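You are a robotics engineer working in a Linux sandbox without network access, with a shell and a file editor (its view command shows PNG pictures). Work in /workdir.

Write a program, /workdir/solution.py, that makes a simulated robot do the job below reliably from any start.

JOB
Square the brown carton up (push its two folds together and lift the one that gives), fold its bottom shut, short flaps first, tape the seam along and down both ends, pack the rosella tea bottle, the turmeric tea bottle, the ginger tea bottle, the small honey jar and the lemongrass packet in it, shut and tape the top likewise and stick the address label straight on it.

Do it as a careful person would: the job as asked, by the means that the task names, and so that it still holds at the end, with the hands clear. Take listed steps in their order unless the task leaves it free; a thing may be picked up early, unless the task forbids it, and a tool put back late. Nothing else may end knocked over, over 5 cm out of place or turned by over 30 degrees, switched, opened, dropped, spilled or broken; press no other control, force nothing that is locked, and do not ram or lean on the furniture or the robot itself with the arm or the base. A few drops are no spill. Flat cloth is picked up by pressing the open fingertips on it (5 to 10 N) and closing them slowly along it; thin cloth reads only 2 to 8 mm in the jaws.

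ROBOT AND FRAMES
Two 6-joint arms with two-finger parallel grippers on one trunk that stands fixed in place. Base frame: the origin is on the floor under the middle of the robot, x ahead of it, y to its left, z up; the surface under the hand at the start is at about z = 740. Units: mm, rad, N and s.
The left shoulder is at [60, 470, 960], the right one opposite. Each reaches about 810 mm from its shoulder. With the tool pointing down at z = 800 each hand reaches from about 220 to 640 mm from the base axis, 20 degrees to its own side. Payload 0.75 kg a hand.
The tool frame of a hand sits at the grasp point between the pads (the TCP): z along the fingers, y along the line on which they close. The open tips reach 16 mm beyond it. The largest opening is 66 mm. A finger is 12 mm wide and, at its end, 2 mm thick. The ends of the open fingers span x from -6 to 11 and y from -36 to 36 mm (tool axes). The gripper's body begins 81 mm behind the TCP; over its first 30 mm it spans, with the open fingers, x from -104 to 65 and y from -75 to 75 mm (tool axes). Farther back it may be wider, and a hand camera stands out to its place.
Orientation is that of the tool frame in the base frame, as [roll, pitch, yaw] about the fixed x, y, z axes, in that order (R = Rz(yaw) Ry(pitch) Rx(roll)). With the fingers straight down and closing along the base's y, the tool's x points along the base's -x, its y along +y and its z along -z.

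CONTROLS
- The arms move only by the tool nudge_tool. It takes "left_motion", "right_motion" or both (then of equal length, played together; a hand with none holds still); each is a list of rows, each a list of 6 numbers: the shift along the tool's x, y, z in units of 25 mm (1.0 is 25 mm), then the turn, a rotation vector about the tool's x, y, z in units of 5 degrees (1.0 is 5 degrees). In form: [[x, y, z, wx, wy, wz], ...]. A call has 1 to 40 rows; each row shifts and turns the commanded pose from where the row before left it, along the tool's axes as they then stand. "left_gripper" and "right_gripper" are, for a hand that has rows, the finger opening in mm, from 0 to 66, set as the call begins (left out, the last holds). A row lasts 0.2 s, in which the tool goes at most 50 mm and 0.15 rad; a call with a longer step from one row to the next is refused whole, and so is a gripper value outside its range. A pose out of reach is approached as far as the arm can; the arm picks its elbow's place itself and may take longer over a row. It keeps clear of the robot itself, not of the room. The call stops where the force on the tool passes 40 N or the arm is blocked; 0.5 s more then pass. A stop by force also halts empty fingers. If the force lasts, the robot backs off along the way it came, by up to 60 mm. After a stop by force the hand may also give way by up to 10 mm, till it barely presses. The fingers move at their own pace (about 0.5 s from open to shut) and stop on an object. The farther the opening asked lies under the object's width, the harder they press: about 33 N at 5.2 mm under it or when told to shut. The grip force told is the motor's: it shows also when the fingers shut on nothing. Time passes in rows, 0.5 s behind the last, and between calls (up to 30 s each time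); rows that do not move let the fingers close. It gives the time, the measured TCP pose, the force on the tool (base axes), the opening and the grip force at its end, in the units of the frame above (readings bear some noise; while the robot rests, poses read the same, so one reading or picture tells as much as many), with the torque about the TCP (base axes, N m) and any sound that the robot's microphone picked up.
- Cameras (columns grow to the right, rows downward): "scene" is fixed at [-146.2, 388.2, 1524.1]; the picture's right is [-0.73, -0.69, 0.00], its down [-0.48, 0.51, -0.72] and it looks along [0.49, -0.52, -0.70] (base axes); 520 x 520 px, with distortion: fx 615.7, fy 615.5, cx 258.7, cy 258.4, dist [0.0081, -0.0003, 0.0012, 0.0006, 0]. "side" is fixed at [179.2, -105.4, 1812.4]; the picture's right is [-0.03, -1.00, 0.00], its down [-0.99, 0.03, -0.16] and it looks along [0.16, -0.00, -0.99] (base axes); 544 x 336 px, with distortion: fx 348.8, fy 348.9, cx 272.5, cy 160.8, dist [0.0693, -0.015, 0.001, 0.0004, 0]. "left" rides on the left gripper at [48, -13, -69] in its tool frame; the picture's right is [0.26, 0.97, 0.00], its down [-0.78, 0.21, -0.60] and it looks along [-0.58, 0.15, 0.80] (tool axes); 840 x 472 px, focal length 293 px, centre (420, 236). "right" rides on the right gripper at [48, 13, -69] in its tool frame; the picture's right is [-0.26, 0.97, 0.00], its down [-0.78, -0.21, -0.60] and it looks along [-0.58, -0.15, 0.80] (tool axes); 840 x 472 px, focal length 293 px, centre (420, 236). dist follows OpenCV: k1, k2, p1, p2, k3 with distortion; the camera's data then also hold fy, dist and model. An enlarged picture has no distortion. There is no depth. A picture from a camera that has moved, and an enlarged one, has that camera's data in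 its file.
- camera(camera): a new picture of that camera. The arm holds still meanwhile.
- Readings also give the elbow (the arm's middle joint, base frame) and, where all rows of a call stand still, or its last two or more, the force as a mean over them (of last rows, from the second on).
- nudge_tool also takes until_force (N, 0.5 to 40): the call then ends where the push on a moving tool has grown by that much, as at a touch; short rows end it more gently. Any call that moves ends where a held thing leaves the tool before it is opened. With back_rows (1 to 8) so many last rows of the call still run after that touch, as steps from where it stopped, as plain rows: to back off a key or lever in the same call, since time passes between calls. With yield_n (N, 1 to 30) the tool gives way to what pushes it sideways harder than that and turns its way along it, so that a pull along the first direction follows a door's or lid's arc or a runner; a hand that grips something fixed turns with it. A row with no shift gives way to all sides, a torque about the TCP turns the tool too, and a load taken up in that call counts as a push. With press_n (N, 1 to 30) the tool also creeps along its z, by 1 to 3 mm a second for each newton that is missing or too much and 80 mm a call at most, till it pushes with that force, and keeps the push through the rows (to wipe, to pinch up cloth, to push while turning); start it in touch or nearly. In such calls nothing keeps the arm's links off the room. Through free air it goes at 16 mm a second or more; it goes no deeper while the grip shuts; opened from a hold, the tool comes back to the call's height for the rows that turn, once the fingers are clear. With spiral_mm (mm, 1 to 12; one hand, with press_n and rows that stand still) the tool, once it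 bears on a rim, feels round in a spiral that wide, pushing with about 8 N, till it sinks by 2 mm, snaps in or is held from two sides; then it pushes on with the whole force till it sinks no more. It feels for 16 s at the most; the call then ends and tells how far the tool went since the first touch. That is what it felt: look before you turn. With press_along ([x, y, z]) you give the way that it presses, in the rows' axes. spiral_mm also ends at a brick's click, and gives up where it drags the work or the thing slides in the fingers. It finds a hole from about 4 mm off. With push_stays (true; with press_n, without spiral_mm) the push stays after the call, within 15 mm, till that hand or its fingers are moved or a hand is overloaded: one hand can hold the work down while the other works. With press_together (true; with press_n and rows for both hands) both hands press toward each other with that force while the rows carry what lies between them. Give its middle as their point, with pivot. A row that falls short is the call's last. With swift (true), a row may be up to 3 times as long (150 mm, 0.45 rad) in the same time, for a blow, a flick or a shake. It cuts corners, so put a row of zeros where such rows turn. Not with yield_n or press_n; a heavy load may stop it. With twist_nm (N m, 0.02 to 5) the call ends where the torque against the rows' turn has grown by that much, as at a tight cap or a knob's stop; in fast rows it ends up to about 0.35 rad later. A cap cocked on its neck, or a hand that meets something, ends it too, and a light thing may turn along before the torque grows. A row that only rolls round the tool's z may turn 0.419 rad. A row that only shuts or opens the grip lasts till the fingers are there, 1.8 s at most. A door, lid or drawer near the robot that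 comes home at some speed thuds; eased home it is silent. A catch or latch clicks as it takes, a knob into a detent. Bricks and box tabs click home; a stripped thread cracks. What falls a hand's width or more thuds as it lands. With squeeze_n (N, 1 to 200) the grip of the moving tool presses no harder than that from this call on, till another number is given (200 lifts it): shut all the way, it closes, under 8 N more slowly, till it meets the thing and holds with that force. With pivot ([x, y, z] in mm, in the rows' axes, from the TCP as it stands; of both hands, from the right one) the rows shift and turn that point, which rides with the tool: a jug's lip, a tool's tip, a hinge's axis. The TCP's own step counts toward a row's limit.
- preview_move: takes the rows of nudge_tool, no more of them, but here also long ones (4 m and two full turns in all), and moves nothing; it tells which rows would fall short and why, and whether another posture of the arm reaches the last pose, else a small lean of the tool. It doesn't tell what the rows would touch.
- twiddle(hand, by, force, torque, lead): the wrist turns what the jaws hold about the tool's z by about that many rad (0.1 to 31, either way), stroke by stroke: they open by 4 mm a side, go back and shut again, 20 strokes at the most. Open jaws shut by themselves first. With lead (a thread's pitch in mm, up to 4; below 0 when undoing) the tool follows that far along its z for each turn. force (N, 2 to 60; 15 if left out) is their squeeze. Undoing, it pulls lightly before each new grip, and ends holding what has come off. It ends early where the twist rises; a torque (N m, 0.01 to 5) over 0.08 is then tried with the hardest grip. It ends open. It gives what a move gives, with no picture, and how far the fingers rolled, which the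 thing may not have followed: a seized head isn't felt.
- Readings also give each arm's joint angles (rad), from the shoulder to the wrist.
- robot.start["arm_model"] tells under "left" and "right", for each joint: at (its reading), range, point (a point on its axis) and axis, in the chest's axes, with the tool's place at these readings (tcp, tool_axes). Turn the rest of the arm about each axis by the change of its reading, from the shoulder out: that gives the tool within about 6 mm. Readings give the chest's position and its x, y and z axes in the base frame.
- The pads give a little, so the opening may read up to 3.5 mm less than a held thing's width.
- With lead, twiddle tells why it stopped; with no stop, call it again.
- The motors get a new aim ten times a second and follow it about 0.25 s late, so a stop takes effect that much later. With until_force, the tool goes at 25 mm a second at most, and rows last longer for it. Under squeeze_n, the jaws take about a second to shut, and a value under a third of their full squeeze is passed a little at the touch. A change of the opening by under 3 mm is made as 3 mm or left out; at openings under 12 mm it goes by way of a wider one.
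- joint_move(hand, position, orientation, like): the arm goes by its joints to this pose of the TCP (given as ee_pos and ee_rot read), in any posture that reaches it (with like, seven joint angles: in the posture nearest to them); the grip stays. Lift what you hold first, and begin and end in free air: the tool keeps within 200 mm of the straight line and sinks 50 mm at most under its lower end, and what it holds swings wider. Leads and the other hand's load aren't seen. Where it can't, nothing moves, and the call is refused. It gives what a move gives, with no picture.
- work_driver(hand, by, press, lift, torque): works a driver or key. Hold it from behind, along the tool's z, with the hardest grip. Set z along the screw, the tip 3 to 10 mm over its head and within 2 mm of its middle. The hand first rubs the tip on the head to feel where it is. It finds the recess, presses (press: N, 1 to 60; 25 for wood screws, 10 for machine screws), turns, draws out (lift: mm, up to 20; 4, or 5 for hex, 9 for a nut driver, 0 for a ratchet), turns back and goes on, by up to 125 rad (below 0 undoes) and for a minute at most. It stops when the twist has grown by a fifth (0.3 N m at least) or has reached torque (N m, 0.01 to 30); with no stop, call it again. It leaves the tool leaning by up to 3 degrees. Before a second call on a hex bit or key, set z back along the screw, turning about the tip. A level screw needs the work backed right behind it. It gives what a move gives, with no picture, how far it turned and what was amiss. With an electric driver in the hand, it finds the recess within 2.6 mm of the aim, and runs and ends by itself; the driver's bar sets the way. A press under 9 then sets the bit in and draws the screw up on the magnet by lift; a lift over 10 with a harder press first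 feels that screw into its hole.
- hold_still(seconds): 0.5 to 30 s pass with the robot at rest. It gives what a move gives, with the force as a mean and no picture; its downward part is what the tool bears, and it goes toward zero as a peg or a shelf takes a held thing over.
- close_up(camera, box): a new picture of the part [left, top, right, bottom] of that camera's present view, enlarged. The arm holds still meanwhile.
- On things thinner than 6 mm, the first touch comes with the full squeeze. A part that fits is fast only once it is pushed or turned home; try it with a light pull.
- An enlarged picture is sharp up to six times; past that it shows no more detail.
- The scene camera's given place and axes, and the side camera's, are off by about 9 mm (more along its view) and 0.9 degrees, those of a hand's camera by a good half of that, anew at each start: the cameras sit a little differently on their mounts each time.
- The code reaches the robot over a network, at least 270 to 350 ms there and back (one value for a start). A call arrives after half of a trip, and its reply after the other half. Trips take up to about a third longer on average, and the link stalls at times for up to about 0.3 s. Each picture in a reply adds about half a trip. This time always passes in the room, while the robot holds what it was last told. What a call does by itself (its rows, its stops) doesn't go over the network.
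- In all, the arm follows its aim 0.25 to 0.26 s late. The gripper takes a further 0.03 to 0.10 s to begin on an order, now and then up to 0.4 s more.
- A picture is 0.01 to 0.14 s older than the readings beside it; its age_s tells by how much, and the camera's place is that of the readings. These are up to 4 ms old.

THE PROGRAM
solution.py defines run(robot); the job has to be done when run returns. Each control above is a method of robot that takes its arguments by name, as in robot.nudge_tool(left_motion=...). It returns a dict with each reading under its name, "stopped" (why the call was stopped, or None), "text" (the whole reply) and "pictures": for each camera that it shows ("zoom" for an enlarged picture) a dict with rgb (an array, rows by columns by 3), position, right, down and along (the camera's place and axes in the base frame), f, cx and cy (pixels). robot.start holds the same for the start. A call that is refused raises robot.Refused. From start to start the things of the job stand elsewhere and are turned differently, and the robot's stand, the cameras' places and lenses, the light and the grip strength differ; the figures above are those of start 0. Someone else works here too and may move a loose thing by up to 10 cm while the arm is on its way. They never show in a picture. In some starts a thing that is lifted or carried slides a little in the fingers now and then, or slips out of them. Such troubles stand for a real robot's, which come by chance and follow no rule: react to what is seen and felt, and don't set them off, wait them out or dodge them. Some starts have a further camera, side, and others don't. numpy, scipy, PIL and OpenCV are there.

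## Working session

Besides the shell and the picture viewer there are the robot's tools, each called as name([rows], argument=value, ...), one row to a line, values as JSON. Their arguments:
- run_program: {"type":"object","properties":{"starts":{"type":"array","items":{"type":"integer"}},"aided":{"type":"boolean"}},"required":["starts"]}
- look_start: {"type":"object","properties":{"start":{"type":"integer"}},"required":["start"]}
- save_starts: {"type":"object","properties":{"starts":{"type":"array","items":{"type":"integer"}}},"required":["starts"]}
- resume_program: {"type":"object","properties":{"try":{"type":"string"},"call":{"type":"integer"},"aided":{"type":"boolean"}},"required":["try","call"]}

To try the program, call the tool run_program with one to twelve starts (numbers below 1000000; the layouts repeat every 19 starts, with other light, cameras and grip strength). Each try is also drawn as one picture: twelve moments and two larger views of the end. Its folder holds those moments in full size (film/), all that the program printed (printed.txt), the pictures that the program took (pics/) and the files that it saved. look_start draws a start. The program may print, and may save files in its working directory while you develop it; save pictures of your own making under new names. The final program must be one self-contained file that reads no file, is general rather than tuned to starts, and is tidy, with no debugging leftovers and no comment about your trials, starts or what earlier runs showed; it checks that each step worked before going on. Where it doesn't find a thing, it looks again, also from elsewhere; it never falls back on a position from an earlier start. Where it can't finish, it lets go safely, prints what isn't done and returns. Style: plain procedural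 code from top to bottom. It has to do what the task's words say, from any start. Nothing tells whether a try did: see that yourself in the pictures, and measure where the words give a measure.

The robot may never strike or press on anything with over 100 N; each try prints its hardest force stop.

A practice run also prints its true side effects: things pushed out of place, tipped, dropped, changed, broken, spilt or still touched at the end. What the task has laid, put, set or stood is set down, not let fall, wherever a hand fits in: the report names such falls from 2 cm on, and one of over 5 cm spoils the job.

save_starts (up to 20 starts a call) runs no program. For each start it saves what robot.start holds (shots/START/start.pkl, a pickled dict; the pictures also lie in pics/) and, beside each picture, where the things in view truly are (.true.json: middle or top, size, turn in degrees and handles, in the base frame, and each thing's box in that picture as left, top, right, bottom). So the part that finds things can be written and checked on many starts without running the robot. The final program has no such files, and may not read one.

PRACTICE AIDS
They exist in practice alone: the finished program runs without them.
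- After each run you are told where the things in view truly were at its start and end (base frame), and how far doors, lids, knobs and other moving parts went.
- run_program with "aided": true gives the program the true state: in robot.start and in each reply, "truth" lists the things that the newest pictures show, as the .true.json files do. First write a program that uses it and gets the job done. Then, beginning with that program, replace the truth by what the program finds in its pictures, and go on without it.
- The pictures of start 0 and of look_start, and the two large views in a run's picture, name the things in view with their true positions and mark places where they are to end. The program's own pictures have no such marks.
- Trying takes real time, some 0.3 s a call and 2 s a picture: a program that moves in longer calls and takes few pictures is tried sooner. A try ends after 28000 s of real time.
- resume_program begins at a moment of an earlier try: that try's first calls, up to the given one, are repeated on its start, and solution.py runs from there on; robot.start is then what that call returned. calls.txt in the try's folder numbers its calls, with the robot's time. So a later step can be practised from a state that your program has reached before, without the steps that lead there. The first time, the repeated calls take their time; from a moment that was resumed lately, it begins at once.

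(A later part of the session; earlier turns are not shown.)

View /tmp/a.png

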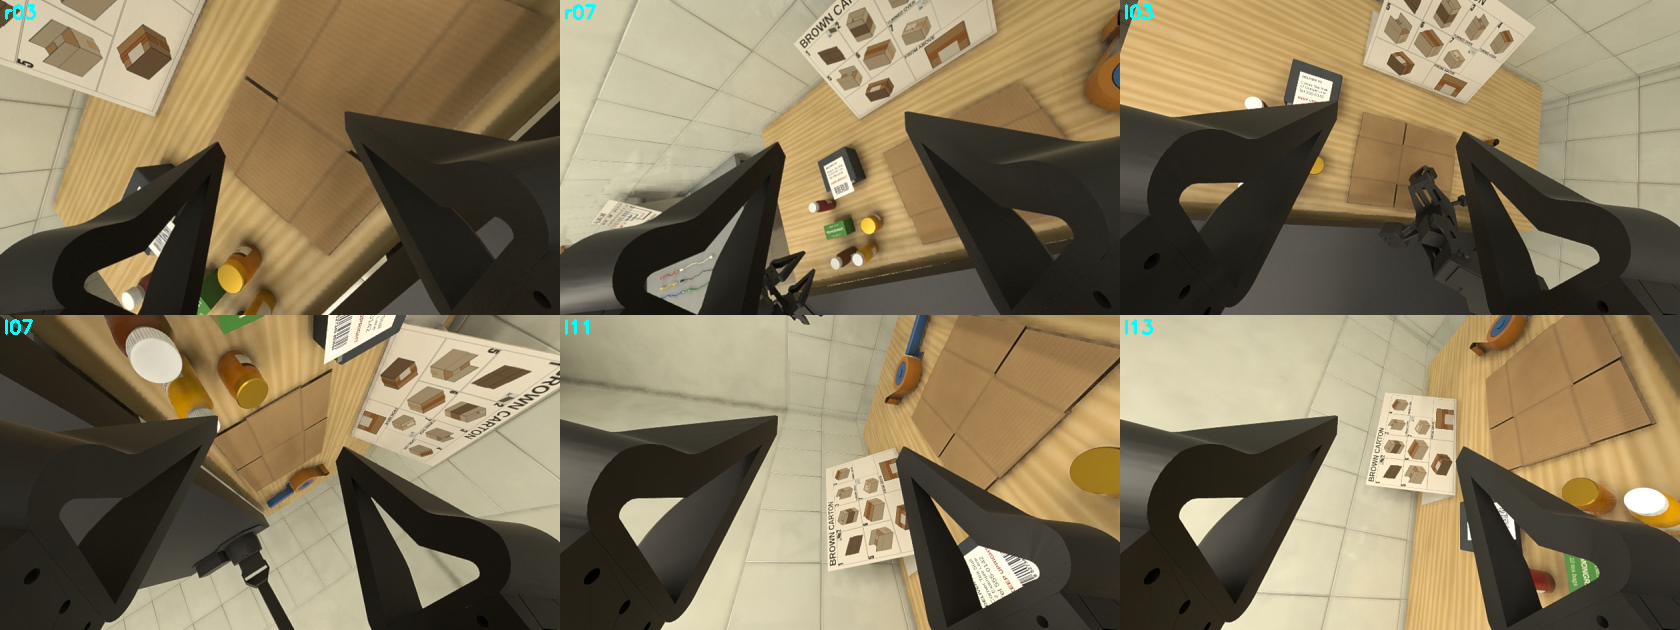

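```bash
cd /workdir; ls dev; cat dev/lib.py
```

```text
build.sh
cal.py
cal0.py
cal10.pkl
cal14.pkl
cal19.pkl
cal5.pkl
cals.py
cam.py
chk.py
common.py
dbg.py
dry.py
e1.py
e10.py
e11.py
e12.py
e13.py
e14.py
e15.py
e16.py
e17.py
e18.py
e19.py
e2.py
e20.py
e21.py
e22.py
e23.py
e24.py
e25.py
e26.py
e27.py
e28.py
e29.py
e3.py
e30.py
e31.py
e4.py
e5.py
e6.py
e7.py
e8.py
e9.py
fit.py
fit2.py
fit3.py
fit4.py
fit5.py
fit6.py
fl.py
gun.py
ids.py
lay.py
lib.py
lib_old.py
log
mkcal.py
mkid.py
mkres.py
mont.py
off.py
ov.py
plat.py
rec.py
res.py
sq.py
st.py
t1.py
t2.py
t3.py
t4.py
t5.py
t6.py
t7.py
t8.py
t9.py
tail.py
tn.py
tour.pkl
tour.py
up.py
vis0.py
import math
import numpy as np
import cv2
from scipy.spatial.transform import Rotation as Rot

TABLE = 740.0
X, Y, Z = np.eye(3)
rad = math.radians
deg = math.degrees
G = {"cmd": {}, "aim": {}, "way": {}, "push": {}, "load": {"left": None, "right": None}, "now": None, "robot": None,
     "point": {"left": np.zeros(3), "right": np.zeros(3)},
     "zero": {"left": np.zeros(6), "right": np.zeros(6)},
     "mount": {camera: np.zeros(6) for camera in ("left", "right", "scene", "side")}}
SHOULDER = {"left": np.array([60.0, 470.0, 960.0]), "right": np.array([60.0, -470.0, 960.0])}


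class Trouble(Exception):
    pass


def unit(v):
    v = np.asarray(v, float)
    return v / np.linalg.norm(v)


def rotv(axis, angle):
    return Rot.from_rotvec(unit(axis) * angle).as_matrix()


def pose(p, R=None):
    T = np.eye(4)
    T[:3, 3] = p
    if R is not None:
        T[:3, :3] = R
    return T


def at(T, p):
    return np.asarray(p, float) @ T[:3, :3].T + T[:3, 3]


def inv(T):
    return pose(-T[:3, :3].T @ T[:3, 3], T[:3, :3].T)


def shifted(T, d):
    return pose(T[:3, 3] + np.asarray(d, float), T[:3, :3])


def axes(z, x):
    """Tool axes with the fingers along z and the camera's side toward x."""
    z = unit(z)
    x = unit(np.asarray(x, float) - np.dot(x, z) * z)
    return np.column_stack([x, np.cross(z, x), z])


def down(heading, lean=0.0):
    """Fingers down, the back of the hand toward heading, the tips leaning that way."""
    h = np.array([math.cos(heading), math.sin(heading), 0.0])
    return axes(-Z * math.cos(lean) + h * math.sin(lean), -h * math.cos(lean) - Z * math.sin(lean))


def blend(A, B, t):
    w = Rot.from_matrix(A[:3, :3].T @ B[:3, :3]).as_rotvec()
    return pose(A[:3, 3] + t * (B[:3, 3] - A[:3, 3]), A[:3, :3] @ Rot.from_rotvec(w * t).as_matrix())


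def turn_between(A, B):
    return Rot.from_matrix(A[:3, :3].T @ B[:3, :3]).magnitude()


def Rx(a):
    c, s = math.cos(a), math.sin(a)
    return np.array([[1, 0, 0], [0, c, -s], [0, s, c]])


def Ry(a):
    c, s = math.cos(a), math.sin(a)
    return np.array([[c, 0, s], [0, 1, 0], [-s, 0, c]])


def Rz(a):
    c, s = math.cos(a), math.sin(a)
    return np.array([[c, -s, 0], [s, c, 0], [0, 0, 1]])


UPPER, FORE, HAND, BEND = 305.9, 300.0, 199.7, 0.1974
LIMITS = np.array([[-3.054, 3.054], [-1.815, 1.221], [0.2, 3.106], [-3.054, 3.054], [-1.832, 2.199], [-3.054, 3.054]])
STIFFNESS = np.array([67.0, 200.0, 240.0, 80.0, 140.0, 10.0])
TOOL = np.array([[0, 0, 1], [0, 1, 0], [-1, 0, 0]], float)


def fk(hand, q):
    """Tool pose, elbow and wrist for the six joint angles."""
    s = -1 if hand == "left" else 1
    R = Rz(s * q[0])
    elbow = SHOULDER[hand] + R @ Ry(q[1] + BEND) @ Z * UPPER
    R = R @ Ry(q[1] + q[2] - math.pi / 2)
    wrist = elbow + R @ X * FORE
    R = R @ Rx(s * q[3]) @ Ry(q[4]) @ Rx(s * q[5])
    return pose(wrist + R @ X * HAND, R @ TOOL), elbow, wrist


def ik(hand, T, flip=False):
    """Joint angles (elbow up) for a tool pose, or None where the wrist cannot get there."""
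    s = -1 if hand == "left" else 1
    w = T[:3, 3] - T[:3, 2] * HAND - SHOULDER[hand]
    d = np.linalg.norm(w)
    if not 60 < d < UPPER + FORE:
        return None
    heading = math.atan2(w[1], w[0])
    up = math.atan2(math.hypot(w[0], w[1]), w[2]) - math.acos((UPPER ** 2 + d * d - FORE ** 2) / (2 * UPPER * d))
    q1 = up - BEND
    q2 = math.pi - math.acos((UPPER ** 2 + FORE ** 2 - d * d) / (2 * UPPER * FORE)) + BEND
    M = (Rz(heading) @ Ry(q1 + q2 - math.pi / 2)).T @ T[:3, :3] @ TOOL.T
    k = -1 if flip else 1
    q4 = k * math.acos(np.clip(M[0, 0], -1, 1))
    q3 = math.atan2(k * M[1, 0], -k * M[2, 0])
    q5 = math.atan2(k * M[0, 1], k * M[0, 2])
    return np.array([s * heading, q1, q2, s * q3, q4, s * q5])


def within(q, margin):
    return (q > LIMITS[:, 0] + margin).all() and (q < LIMITS[:, 1] - margin).all()


def follow(hand, poses, q, margin=0.02):
    """The joints along a path from q on, or None if it leaves their range or makes the wrist jump."""
    out = []
    for T in poses:
        options = [a for a in (ik(hand, T), ik(hand, T, True)) if a is not None]
        if not options:
            return None
        new = min(options, key=lambda a: np.abs(a - q).sum())
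        if np.abs(new - q).max() > 1.2 or not within(new - G["zero"][hand], margin):
            G["why"] = (len(out), q.round(2).tolist(), new.round(2).tolist())
            return None
        q = new
        out.append(q)
    return np.array(out)


def read_joints(hand):
    return np.delete(np.array(G["now"][hand + "_joint angles"]), 2)


def read_tool(hand):
    now = G["now"]
    return pose(now[hand + "_ee_pos"], Rot.from_euler("xyz", now[hand + "_ee_rot"]).as_matrix())


def joints(hand):
    return read_joints(hand) + G["zero"][hand]


def tool(hand):
    """Where the tool truly is: its reading, corrected by the joints' zeros."""
    return fk(hand, joints(hand))[0] @ inv(fk(hand, read_joints(hand))[0]) @ read_tool(hand)


def force(hand):
    return np.array(G["now"][hand + "_contact_force"])


def gap(hand):
    return G["now"][hand + "_finger_gap"]


def call(name, **args):
    reply = getattr(G["robot"], name)(**args)
    if "left_ee_pos" in reply:
        G["now"] = reply
    G["last"] = reply
    return reply


def jacobian(hand, q, point=(0, 0, 0)):
    """How a point that rides with the tool shifts (mm) and turns for each joint's turn."""
    T = fk(hand, q)[0]
    moved = [fk(hand, q + 1e-5 * e)[0] for e in np.eye(6)]
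    return np.array([np.r_[at(M, point) - at(T, point), Rot.from_matrix(M[:3, :3] @ T[:3, :3].T).as_rotvec()] for M in moved]).T / 1e-5


def lag(hand, q, way):
    """How far the joints rest off their command, by sag and friction, after turning that way (-1 to 1)."""
    T, elbow, wrist = fk(hand, q)
    turn = q[0] * (-1 if hand == "left" else 1)
    e, w, t = ((p - SHOULDER[hand]) @ [math.cos(turn), math.sin(turn), 0] for p in (elbow, wrist, T[:3, 3]))
    upper, fore = (0.5 * e + w + 0.3 * t) / 1.8, (w + 0.4 * t) / 1.4 - e
    sag = np.array([0, 52e-6 * upper, 24e-6 * fore, 0, 0, 0])
    friction = np.array([0.0025, 38e-6 * abs(upper), 24e-6 * abs(fore), 0.002, 0.0035, 0.001])
    return sag - friction * way


def give(hand, q, push):
    """The joints' lead that makes the tool push with that force (N), its load's weight borne."""
    torque = jacobian(hand, q, G["point"][hand])[:3].T @ push if np.any(push) else np.zeros(6)
    if G["load"][hand]:
        weight, point = G["load"][hand]
        torque += jacobian(hand, q, point)[2] * weight
    return torque / 1000 / STIFFNESS


def count(a, b, step, turn):
    return max(1, math.ceil(np.linalg.norm(b[:3, 3] - a[:3, 3]) / step), math.ceil(turn_between(a, b) / turn))


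def rows(start, poses):
    out = []
    for T in poses:
        D = inv(start) @ T
        out.append([float(v) for v in np.r_[D[:3, 3] / 25, Rot.from_matrix(D[:3, :3]).as_rotvec() / rad(5)]])
        start = T
    return out


def per_hand(value, hand, default=None):
    return value.get(hand, default) if isinstance(value, dict) else default if value is None else value


def move(left=None, right=None, step=25.0, turn=0.11, grip=None, push=None, rest=0, **options):
    """Straight moves through the given poses; two hands' lists are played side by side.

    The commands lead the poses by the joints' sag and friction and by what the push at the end takes."""
    goals = {h: g if isinstance(g, list) else [g] for h, g in (("left", left), ("right", right)) if g is not None}
    poses = {h: [G["aim"][h]] for h in goals}
    for i in range(max(len(g) for g in goals.values())):
        ends = {h: (poses[h][-1], g[min(i, len(g) - 1)]) for h, g in goals.items()}
        n = max(count(a, b, step, turn) for a, b in ends.values())
        for h, (a, b) in ends.items():
            poses[h] += [blend(a, b, (k + 1) / n) for k in range(n)]
    plan = {}
    for h in goals:
        qs = follow(h, poses[h] + [poses[h][-1]] * rest, joints(h))
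        if qs is None:
            raise Trouble(f"the {h} hand cannot reach {np.round(poses[h][-1][:3, 3])}")
        way, before, after = G["way"][h], G["push"][h], np.array(per_hand(push, h, np.zeros(3)), float)
        plan[h] = []
        for k in range(1, len(qs)):
            way = np.clip(way + (qs[k] - qs[k - 1]) / 0.001, -1, 1)
            now = before + (after - before) * min(1, k / min(3, len(qs) - 1))
            q = qs[k] - lag(h, qs[k], way) + give(h, qs[k], now) - G["zero"][h]
            plan[h].append((fk(h, q)[0], fk(h, qs[k])[0], way, now))
    for i in range(0, len(plan[h]), 40):
        args = dict(options)
        for h in plan:
            args[h + "_motion"] = rows(G["cmd"][h], [p[0] for p in plan[h][i:i + 40]])
            if per_hand(grip, h) is not None:
                args[h + "_gripper"] = float(per_hand(grip, h))
        reply = call("nudge_tool", **args)
        reply["stopped"] = reply["stopped"] or next((k for k in reply if "out of reach" in k), None)
        if reply["stopped"]:
            forget()
            return reply["stopped"]
        for h in plan:
            G["cmd"][h], G["aim"][h], G["way"][h], G["push"][h] = plan[h][i:i + 40][-1]
    return None


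def forget():
    """After a stop the commands are those under which the hands rest where they are."""
    for h in SHOULDER:
        q, still = joints(h), np.zeros(6)
        G["cmd"][h] = fk(h, q - lag(h, q, still) + give(h, q, np.zeros(3)) - G["zero"][h])[0]
        G["aim"][h], G["way"][h], G["push"][h] = tool(h), still, np.zeros(3)


def mv(hand, goal, **options):
    return move(**{hand: goal}, **options)


def rel(hand, shift, **options):
    return mv(hand, shifted(G["aim"][hand], shift), **options)


def arc(hand, goal):
    """Poses from the present aim to the goal with the joints turning evenly."""
    a, b = ik(hand, G["aim"][hand]), ik(hand, goal)
    if a is None or b is None:
        raise Trouble(f"the {hand} hand cannot reach {np.round(goal[:3, 3])}")
    n = max(1, math.ceil(np.abs(b - a).max() / 0.1))
    return [fk(hand, a + (b - a) * (i + 1) / n)[0] for i in range(n)]


def travel(left=None, right=None, **options):
    goals = {h: arc(h, g) for h, g in (("left", left), ("right", right)) if g is not None}
    return move(**goals, step=36, turn=0.12, **options)


def swing(hand, T, flip=False):
    q = ik(hand, T, flip)
    way = np.sign(q - joints(hand))
    q = q - lag(hand, q, way) - G["zero"][hand]
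    C = fk(hand, q)[0]
    call("joint_move", hand=hand, position=[float(v) for v in C[:3, 3]],
         orientation=[float(v) for v in Rot.from_matrix(C[:3, :3]).as_euler("xyz")],
         like=[float(v) for v in np.insert(q, 2, 0)])
    G["cmd"][hand], G["aim"][hand], G["way"][hand], G["push"][hand] = C, T, way, np.zeros(3)


def begin(robot):
    G["robot"] = robot
    G["now"] = G["last"] = robot.start
    if "left_ee_pos" not in robot.start:
        call("hold_still", seconds=0.5)
    forget()
```

```bash
cd /workdir/dev; for f in common.py sq.py st.py up.py fl.py; do echo "#### $f"; cat $f; done
```

```text
#### common.py
def tip(p,z,R): return pose(np.r_[p[:2],z]-16*R[:,2],R)
def CF():
    c=truth('brown carton'); return pose(c['centre'],Rz(rad(c['yaw'])))
def gs(tag):
    st(tag,['right']); g=truth('tape gun')
    if g: print('   gun',g['centre'],g['yaw'],g['tilt'],g['handles'])
    for n,t in truth().items():
        if 'tape' in n and 'gun' not in n: print('   ',t)
def feel(hand,T,depth=8):
    """lower onto a surface expected at T; returns offset of touch from T"""
    mv(hand,[shifted(T,[0,0,12]),shifted(T,[0,0,-depth])],step=6)
    return tool(hand)[2,3]-T[2,3]
def touch(hand,T,depth=6,above=14):
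    """Lower onto a surface expected at T; returns how far above T the tool came to rest."""
    mv(hand,shifted(T,[0,0,above]),step=15)
    mv(hand,shifted(T,[0,0,-depth]),step=3)
    return tool(hand)[2,3]-T[2,3]
def settle(hand,T,tol=1.0,mask=(1,1,1)):
    """Go to T and correct the aim by the readings; returns the aim's offset."""
    off=np.zeros(3)
    for _ in range(3):
        mv(hand,shifted(T,off),step=6)
        e=(T[:3,3]-tool(hand)[:3,3])*mask
        if np.abs(e).max()<tol: break
        off+=e
    return off
def start2():
    swing('left',pose([330,150,950],down(rad(-60)))); swing('right',pose([350,-300,950],down(rad(30))))
def finger(p,z,R,side,w=66):
    """pose with the tip of one finger (side = +-1 along tool y) at p"""
    return pose(np.r_[p[:2],z]-R@[0,side*w/2,16],R)
def ang(name):
    t=truth(name); return t['now'] if t else None
#### sq.py
CORNER=np.array([-6,0,16.])
def folds(th,ps):
    th,ps=rad(th),rad(ps)
    return 220*np.array([0,math.cos(ps),math.sin(ps)]), 150*np.array([0,-math.cos(th-ps),math.sin(th-ps)])
def crack(hover=4.5,leanL=12,leanR=22,F=18):
    start2(); C=CF()
    RL=down(rad(-90),rad(leanL)); RR=down(rad(90),rad(leanR))
    travel(left=tip(at(C,[-121,0,0]),870,RL),right=tip(at(C,[276,0,0]),790,RR),grip=0)
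    T=tip(at(C,[-121,0,0]),740+6*math.sin(rad(leanL)),RL); dl=touch('left',T,4)
    L0=shifted(T,[0,0,dl-2]); mv('left',L0)
    z0=740+6*math.sin(rad(leanR))
    T=tip(at(C,[276,0,0]),z0,RR); dz=touch('right',T,2)
    off=settle('right',tip(at(C,[271,0,0]),z0+dz+hover,RR),0.6)
    R0=shifted(tip(at(C,[254,0,0]),z0+dz+hover,RR),off)
    mv('right',R0,step=3)
    for f in (F/2,F):
        move(left=L0,right=R0,push={'left':[0,-0.85*f,-7],'right':[0,f,0]},rest=2)
    mv('right',shifted(R0,[0,3,35]),push=[0,F,0],step=3); st('lift'); cs()
    a0,c0=folds(16.4,0)
    G['A0']=at(tool('left'),CORNER)-a0; G['C0']=at(tool('right'),CORNER)-c0
def squeeze(th,ps,ll,lr,F,dy=0):
    a,c=folds(th,ps); A=G['A0']+a+[0,dy,0]; C=G['C0']+c+[0,dy,0]; d=unit(A-C)*F
    RL=down(rad(-90),rad(ll)); RR=down(rad(90),rad(lr))
    move(left=pose(A-RL@CORNER,RL),right=pose(C-RR@CORNER,RR),push={'left':-d,'right':d},step=8,turn=0.04); st(f'{th},{ps}'); cs()
#### st.py
HANDS=(('left',1),('right',-1))
def look(n,P=None,r=240):
    zoom(n,[350,-170,850] if P is None else P,r); cs(n)
def flatten(top,hold):
    crack()
    for a in ((30,4,18,22,14,-20),(45,6,28,20,11,-50),(60,6,40,20,8,-85),(75,6,46,20,6,-120),(84,4,50,20,5,-150)): squeeze(*a)
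    RR=down(rad(90),rad(20))
    def go(th,F):
        C=G['C0']+folds(th,0)[1]+[0,-150,0]
        mv('right',pose(C-RR@CORNER,RR),push=F,step=8); st(f'{th}',['right']); cs()
    go(88,[0,4,-12])
    rel('left',[0,90,60]); cs('left off')
    for th,F in ((100,[0,3,-12]),(115,[0,2,-11]),(top,[0,0,-9])): go(th,F)
    call('hold_still',seconds=hold); cs('held')
    go(115,[0,0,-4]); go(100,[0,0,-1]); go(88,[0,0,0])
    rel('right',[0,-25,25],step=8); look('z1')
def clamp(c,yaw,phi,inc,off,half=113,skew=rad(-45)):
    """poses of both hands on the short walls; c carton middle, off grip point in the carton's (rotating) frame"""
    B=Rz(yaw)@Ry(phi); out={}
    for h,s in HANDS:
        R=B@Ry(skew)@down(-s*math.pi/2,math.pi/2-inc)
        out[h]=pose(c+B@(np.array(off)+[0,s*half,0])-R@[-6*np.clip(inc/0.15,-1,1),0,16],R)
    return out
def squeezing(yaw,F): return {h:Rz(yaw)@[0,-s*F,0] for h,s in HANDS}
def stand(goal,F=7):
    t=truth('brown carton'); yaw=rad(t['yaw']+90); th=rad(ang('left wall') or 90)
    c=np.array(t['centre'])+Rz(yaw)@[0,-75*math.cos(th),74]
    off=[-5,0,20]; inc=rad(35)
    a=clamp(c,yaw,0,inc,off,140)
    travel(**{h:shifted(T,[0,0,110]) for h,T in a.items()},grip=66)
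    move(**a); move(**clamp(c,yaw,0,inc,off,113),step=8); st('near'); cs()
    move(**clamp(c,yaw,0,inc,off,110),push=squeezing(yaw,F),rest=4); st('clamp'); look('z1')
    move(**clamp(c+[0,0,50],yaw,0,inc,off,110),push=squeezing(yaw,F),step=10); st('lift'); cs()
    top=np.array([goal[0],goal[1],925.])
    path=[clamp(c+[0,0,50]+(top-c-[0,0,50])*min(1,k/6),yaw*(1-k/9),rad(10*k),inc,off,110) for k in range(1,10)]
    move(**{h:[p[h] for p in path] for h,s in HANDS},push=squeezing(0,F),step=15,turn=0.09); st('turned'); look('z2')
    e=np.array([goal[0],goal[1],879.])
    move(**clamp(e,0,rad(90),inc,off,110),push=squeezing(0,F),step=8); st('down'); cs()
    move(**clamp(e,0,rad(90),inc,off,140),step=8); look('z3'); print(truth('brown carton'),truth('inside'))
def BOX(rim=946):
    """frame at the middle of the rim, y along the seam"""
    t=truth('inside')
    yaw=(t['yaw']+180)%180-90
    return pose([t['top'][0],t['top'][1],rim],Rz(rad(yaw)))
def short_pose(B,s,phi,r,lean,clear=0):
    R=down(-s*math.pi/2,lean)
    d=np.array([0,-s*math.sin(phi),math.cos(phi)]); n=np.array([0,s*math.cos(phi),math.sin(phi)])
    p=np.array([0,s*106.5,-3.5])+r*d+(3.5+clear+6*abs(n@R[:,0]))*n
    return B@pose(p-16*R[:,2],R),-B[:3,:3]@n
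def shorts(B,top=135,hold=8,r=42,F=4):
    def go(phis,lean,F,clear=0,**k):
        P={h:[short_pose(B,s,rad(p),r,rad(lean),clear) for p in phis] for h,s in HANDS}
        move(**{h:[p[0] for p in P[h]] for h in P},push={h:P[h][-1][1]*F for h in P},**k); st(f's{phis[-1]}'); cs()
    go([0],45,0,25,grip=0)
    go([0],45,0,2,step=8)
    go([10,20,30],42,2,step=6); go([45,60],36,F,step=6); go([75,90],30,F,step=6); go([105,120,top],25,F,step=6)
    look('z4'); call('hold_still',seconds=hold); cs('held')
    go([120,100,80],25,0,step=8)
    move(**{h:shifted(G['aim'][h],B[:3,:3]@[0,s*70,70]) for h,s in HANDS}); look('z5')
#### up.py
WORK=pose([340,-120,947],Rz(rad(64.5)))
def standup(W=WORK):
    t=truth('brown carton'); yaw=rad(t['yaw']+90); th=rad(ang('left wall') or 90)
    c0=np.array(t['centre'])+Rz(yaw)@[0,-150*math.cos(th),76]
    de=rad(30); R0=Ry(rad(10))@axes([math.cos(de),-math.sin(de),0],Y)
    def hand(c,yaw,phi,back=0):
        B=pose(c,Rz(yaw)@Ry(phi)); return B@pose([-130,15,77],R0)@pose([0,0,-back])
    rel('left',[0,20,130]); rel('right',[-40,-120,80])
    travel(left=shifted(hand(c0,yaw,0,45),[0,0,110]),grip=40)
    mv('left',hand(c0,yaw,0,45),step=12)
    mv('left',hand(c0,yaw,0),step=8)
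    rel('left',[0,0,0],grip=0,rest=4); st('pinch',['left']); cs()
    G['load']['left']=(1.1,[0,0,110])
    goal=W[:3,3]*[1,1,0]; y1=math.atan2(W[1,0],W[0,0]); path=[]
    for k in range(0,10):
        phi=rad(83*k/9); s=k/9
        w=min(1,2*s); c=c0*(1-w)+np.array([330,-50,0])*w; c[2]=740+78*math.cos(phi+0.1)+140*math.sin(phi+0.1)+25
        path.append(hand(c,yaw*(1-s),phi))
    for s in (0.25,0.5,0.75,1): path.append(hand(np.array([330,-50,0])*(1-s*s)+goal*s*s+[0,0,900],y1*s,phi))
    mv('left',path,step=15,turn=0.08); st('carried',['left']); cs()
    mv('left',hand(goal+[0,0,880],y1,rad(83)),step=6); st('down',['left']); cs()
    G['load']['left']=None
    rel('left',[0,0,0],grip=30,rest=4); mv('left',hand(goal+[0,0,880],y1,rad(83),60),step=10); look('z11'); print(truth('brown carton'),truth('inside'))
#### fl.py
def BOX(rim=947):
    """frame at the middle of the rim, y along the seam"""
    t=truth('brown carton'); th=rad(ang('left wall') or ang('right wall') or 90)
    R=Rz(rad(t['yaw']+90)); c=np.array(t['centre'])+R@[76,-75*math.cos(th),0]
    return pose([c[0],c[1],rim],R)
def edge_on(out,lean,side):
    """hand leaning toward out (its closing axis in that plane), the camera toward side"""
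    return axes(-Z*math.cos(lean)-np.asarray(out)*math.sin(lean),side)
def flap_tip(B,out,half,drop,phi,r,R,clear=0,along=0):
    out=np.asarray(out,float)
    d=Z*math.cos(phi)-out*math.sin(phi); n=out*math.cos(phi)+Z*math.sin(phi)
    p=out*half-Z*drop+r*d+(2+clear)*n+along*np.cross(Z,out)
    return B@pose(p-R@[2,0,15],R),-B[:3,:3]@n
def shorts(B,top=127,r=52,F=4):
    R={'left':edge_on(Y,rad(22),-X),'right':edge_on(-Y,rad(14),-X)}
    def go(phis,F,clear=0,up=0,**k):
        P={h:[flap_tip(B,s*Y,111.5,3.5,rad(p),r,R[h],clear) for p in phis] for h,s in HANDS}
        move(**{h:[shifted(p[0],[0,0,up]) for p in P[h]] for h in P},push={h:P[h][-1][1]*F for h in P},**k); st(f's{phis[-1]}'); cs()
    travel(**{h:shifted(flap_tip(B,s*Y,111.5,3.5,0,r,R[h],30)[0],[0,0,50]) for h,s in HANDS},grip=0)
    go([0],0,25)
    go([0],0,4,step=8)
    go([10,20],F/2,step=6); go([30,45],F,step=6); look('z2',B[:3,3]); go([60,75,90],F,step=6); go([105,115,top],F,step=6)
    look('z3',B[:3,3])
    go([115,100,90,80],0,step=8)
    move(**{h:shifted(G['aim'][h],B[:3,:3]@[0,s*30,0]+[0,s*25,90]) for h,s in HANDS}); look('z4',B[:3,3])
def facing(hand,p,lean,turn=0):
    d=np.asarray(p)-SHOULDER[hand]
    return down(math.atan2(d[1],d[0])+turn,lean)
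def longs(B,r=52,F=4):
    R={h:B[:3,:3].T@facing(h,B[:3,3],rad(40)) for h,s in HANDS}
    def go(phis,F,clear=0,**k):
        P={h:[flap_tip(B,s*X,76.8,0,rad(p),r,R[h],clear) for p in phis] for h,s in HANDS}
        move(**{h:[p[0] for p in P[h]] for h in P},push={h:P[h][-1][1]*F for h in P},**k); st(f'l{phis[-1]}'); cs()
    travel(**{h:shifted(flap_tip(B,s*X,76.8,0,0,r,R[h],35)[0],[0,0,55]) for h,s in HANDS},grip=0)
    go([0],0,30)
    go([0],0,4,step=8)
    go([10,20],F*.7,step=6); go([30,45],F,step=6); look('z5',B[:3,3]); go([60,75],F,step=6); go([90],F+2,step=6)
    look('z6',B[:3,3])
    go([75,60,45],0,step=8)
    move(**{h:shifted(G['aim'][h],B[:3,:3]@[s*30,0,50]) for h,s in HANDS}); look('z7',B[:3,3])
def straddle(B,y=20,F=16):
    R=facing('left',B[:3,3],rad(40))
    def T(z): return pose(at(B,[0,y,z])-R@[4,0,16],R)
    mv('left',T(65),grip=66,rest=2)
    for z,f in ((40,2),(20,F/2),(4,F*.8),(2,F)):
        mv('left',T(z),push=[0,0,-f],step=5); st(f'hold{z}',['left']); cs()
    look('z8',B[:3,3])
```

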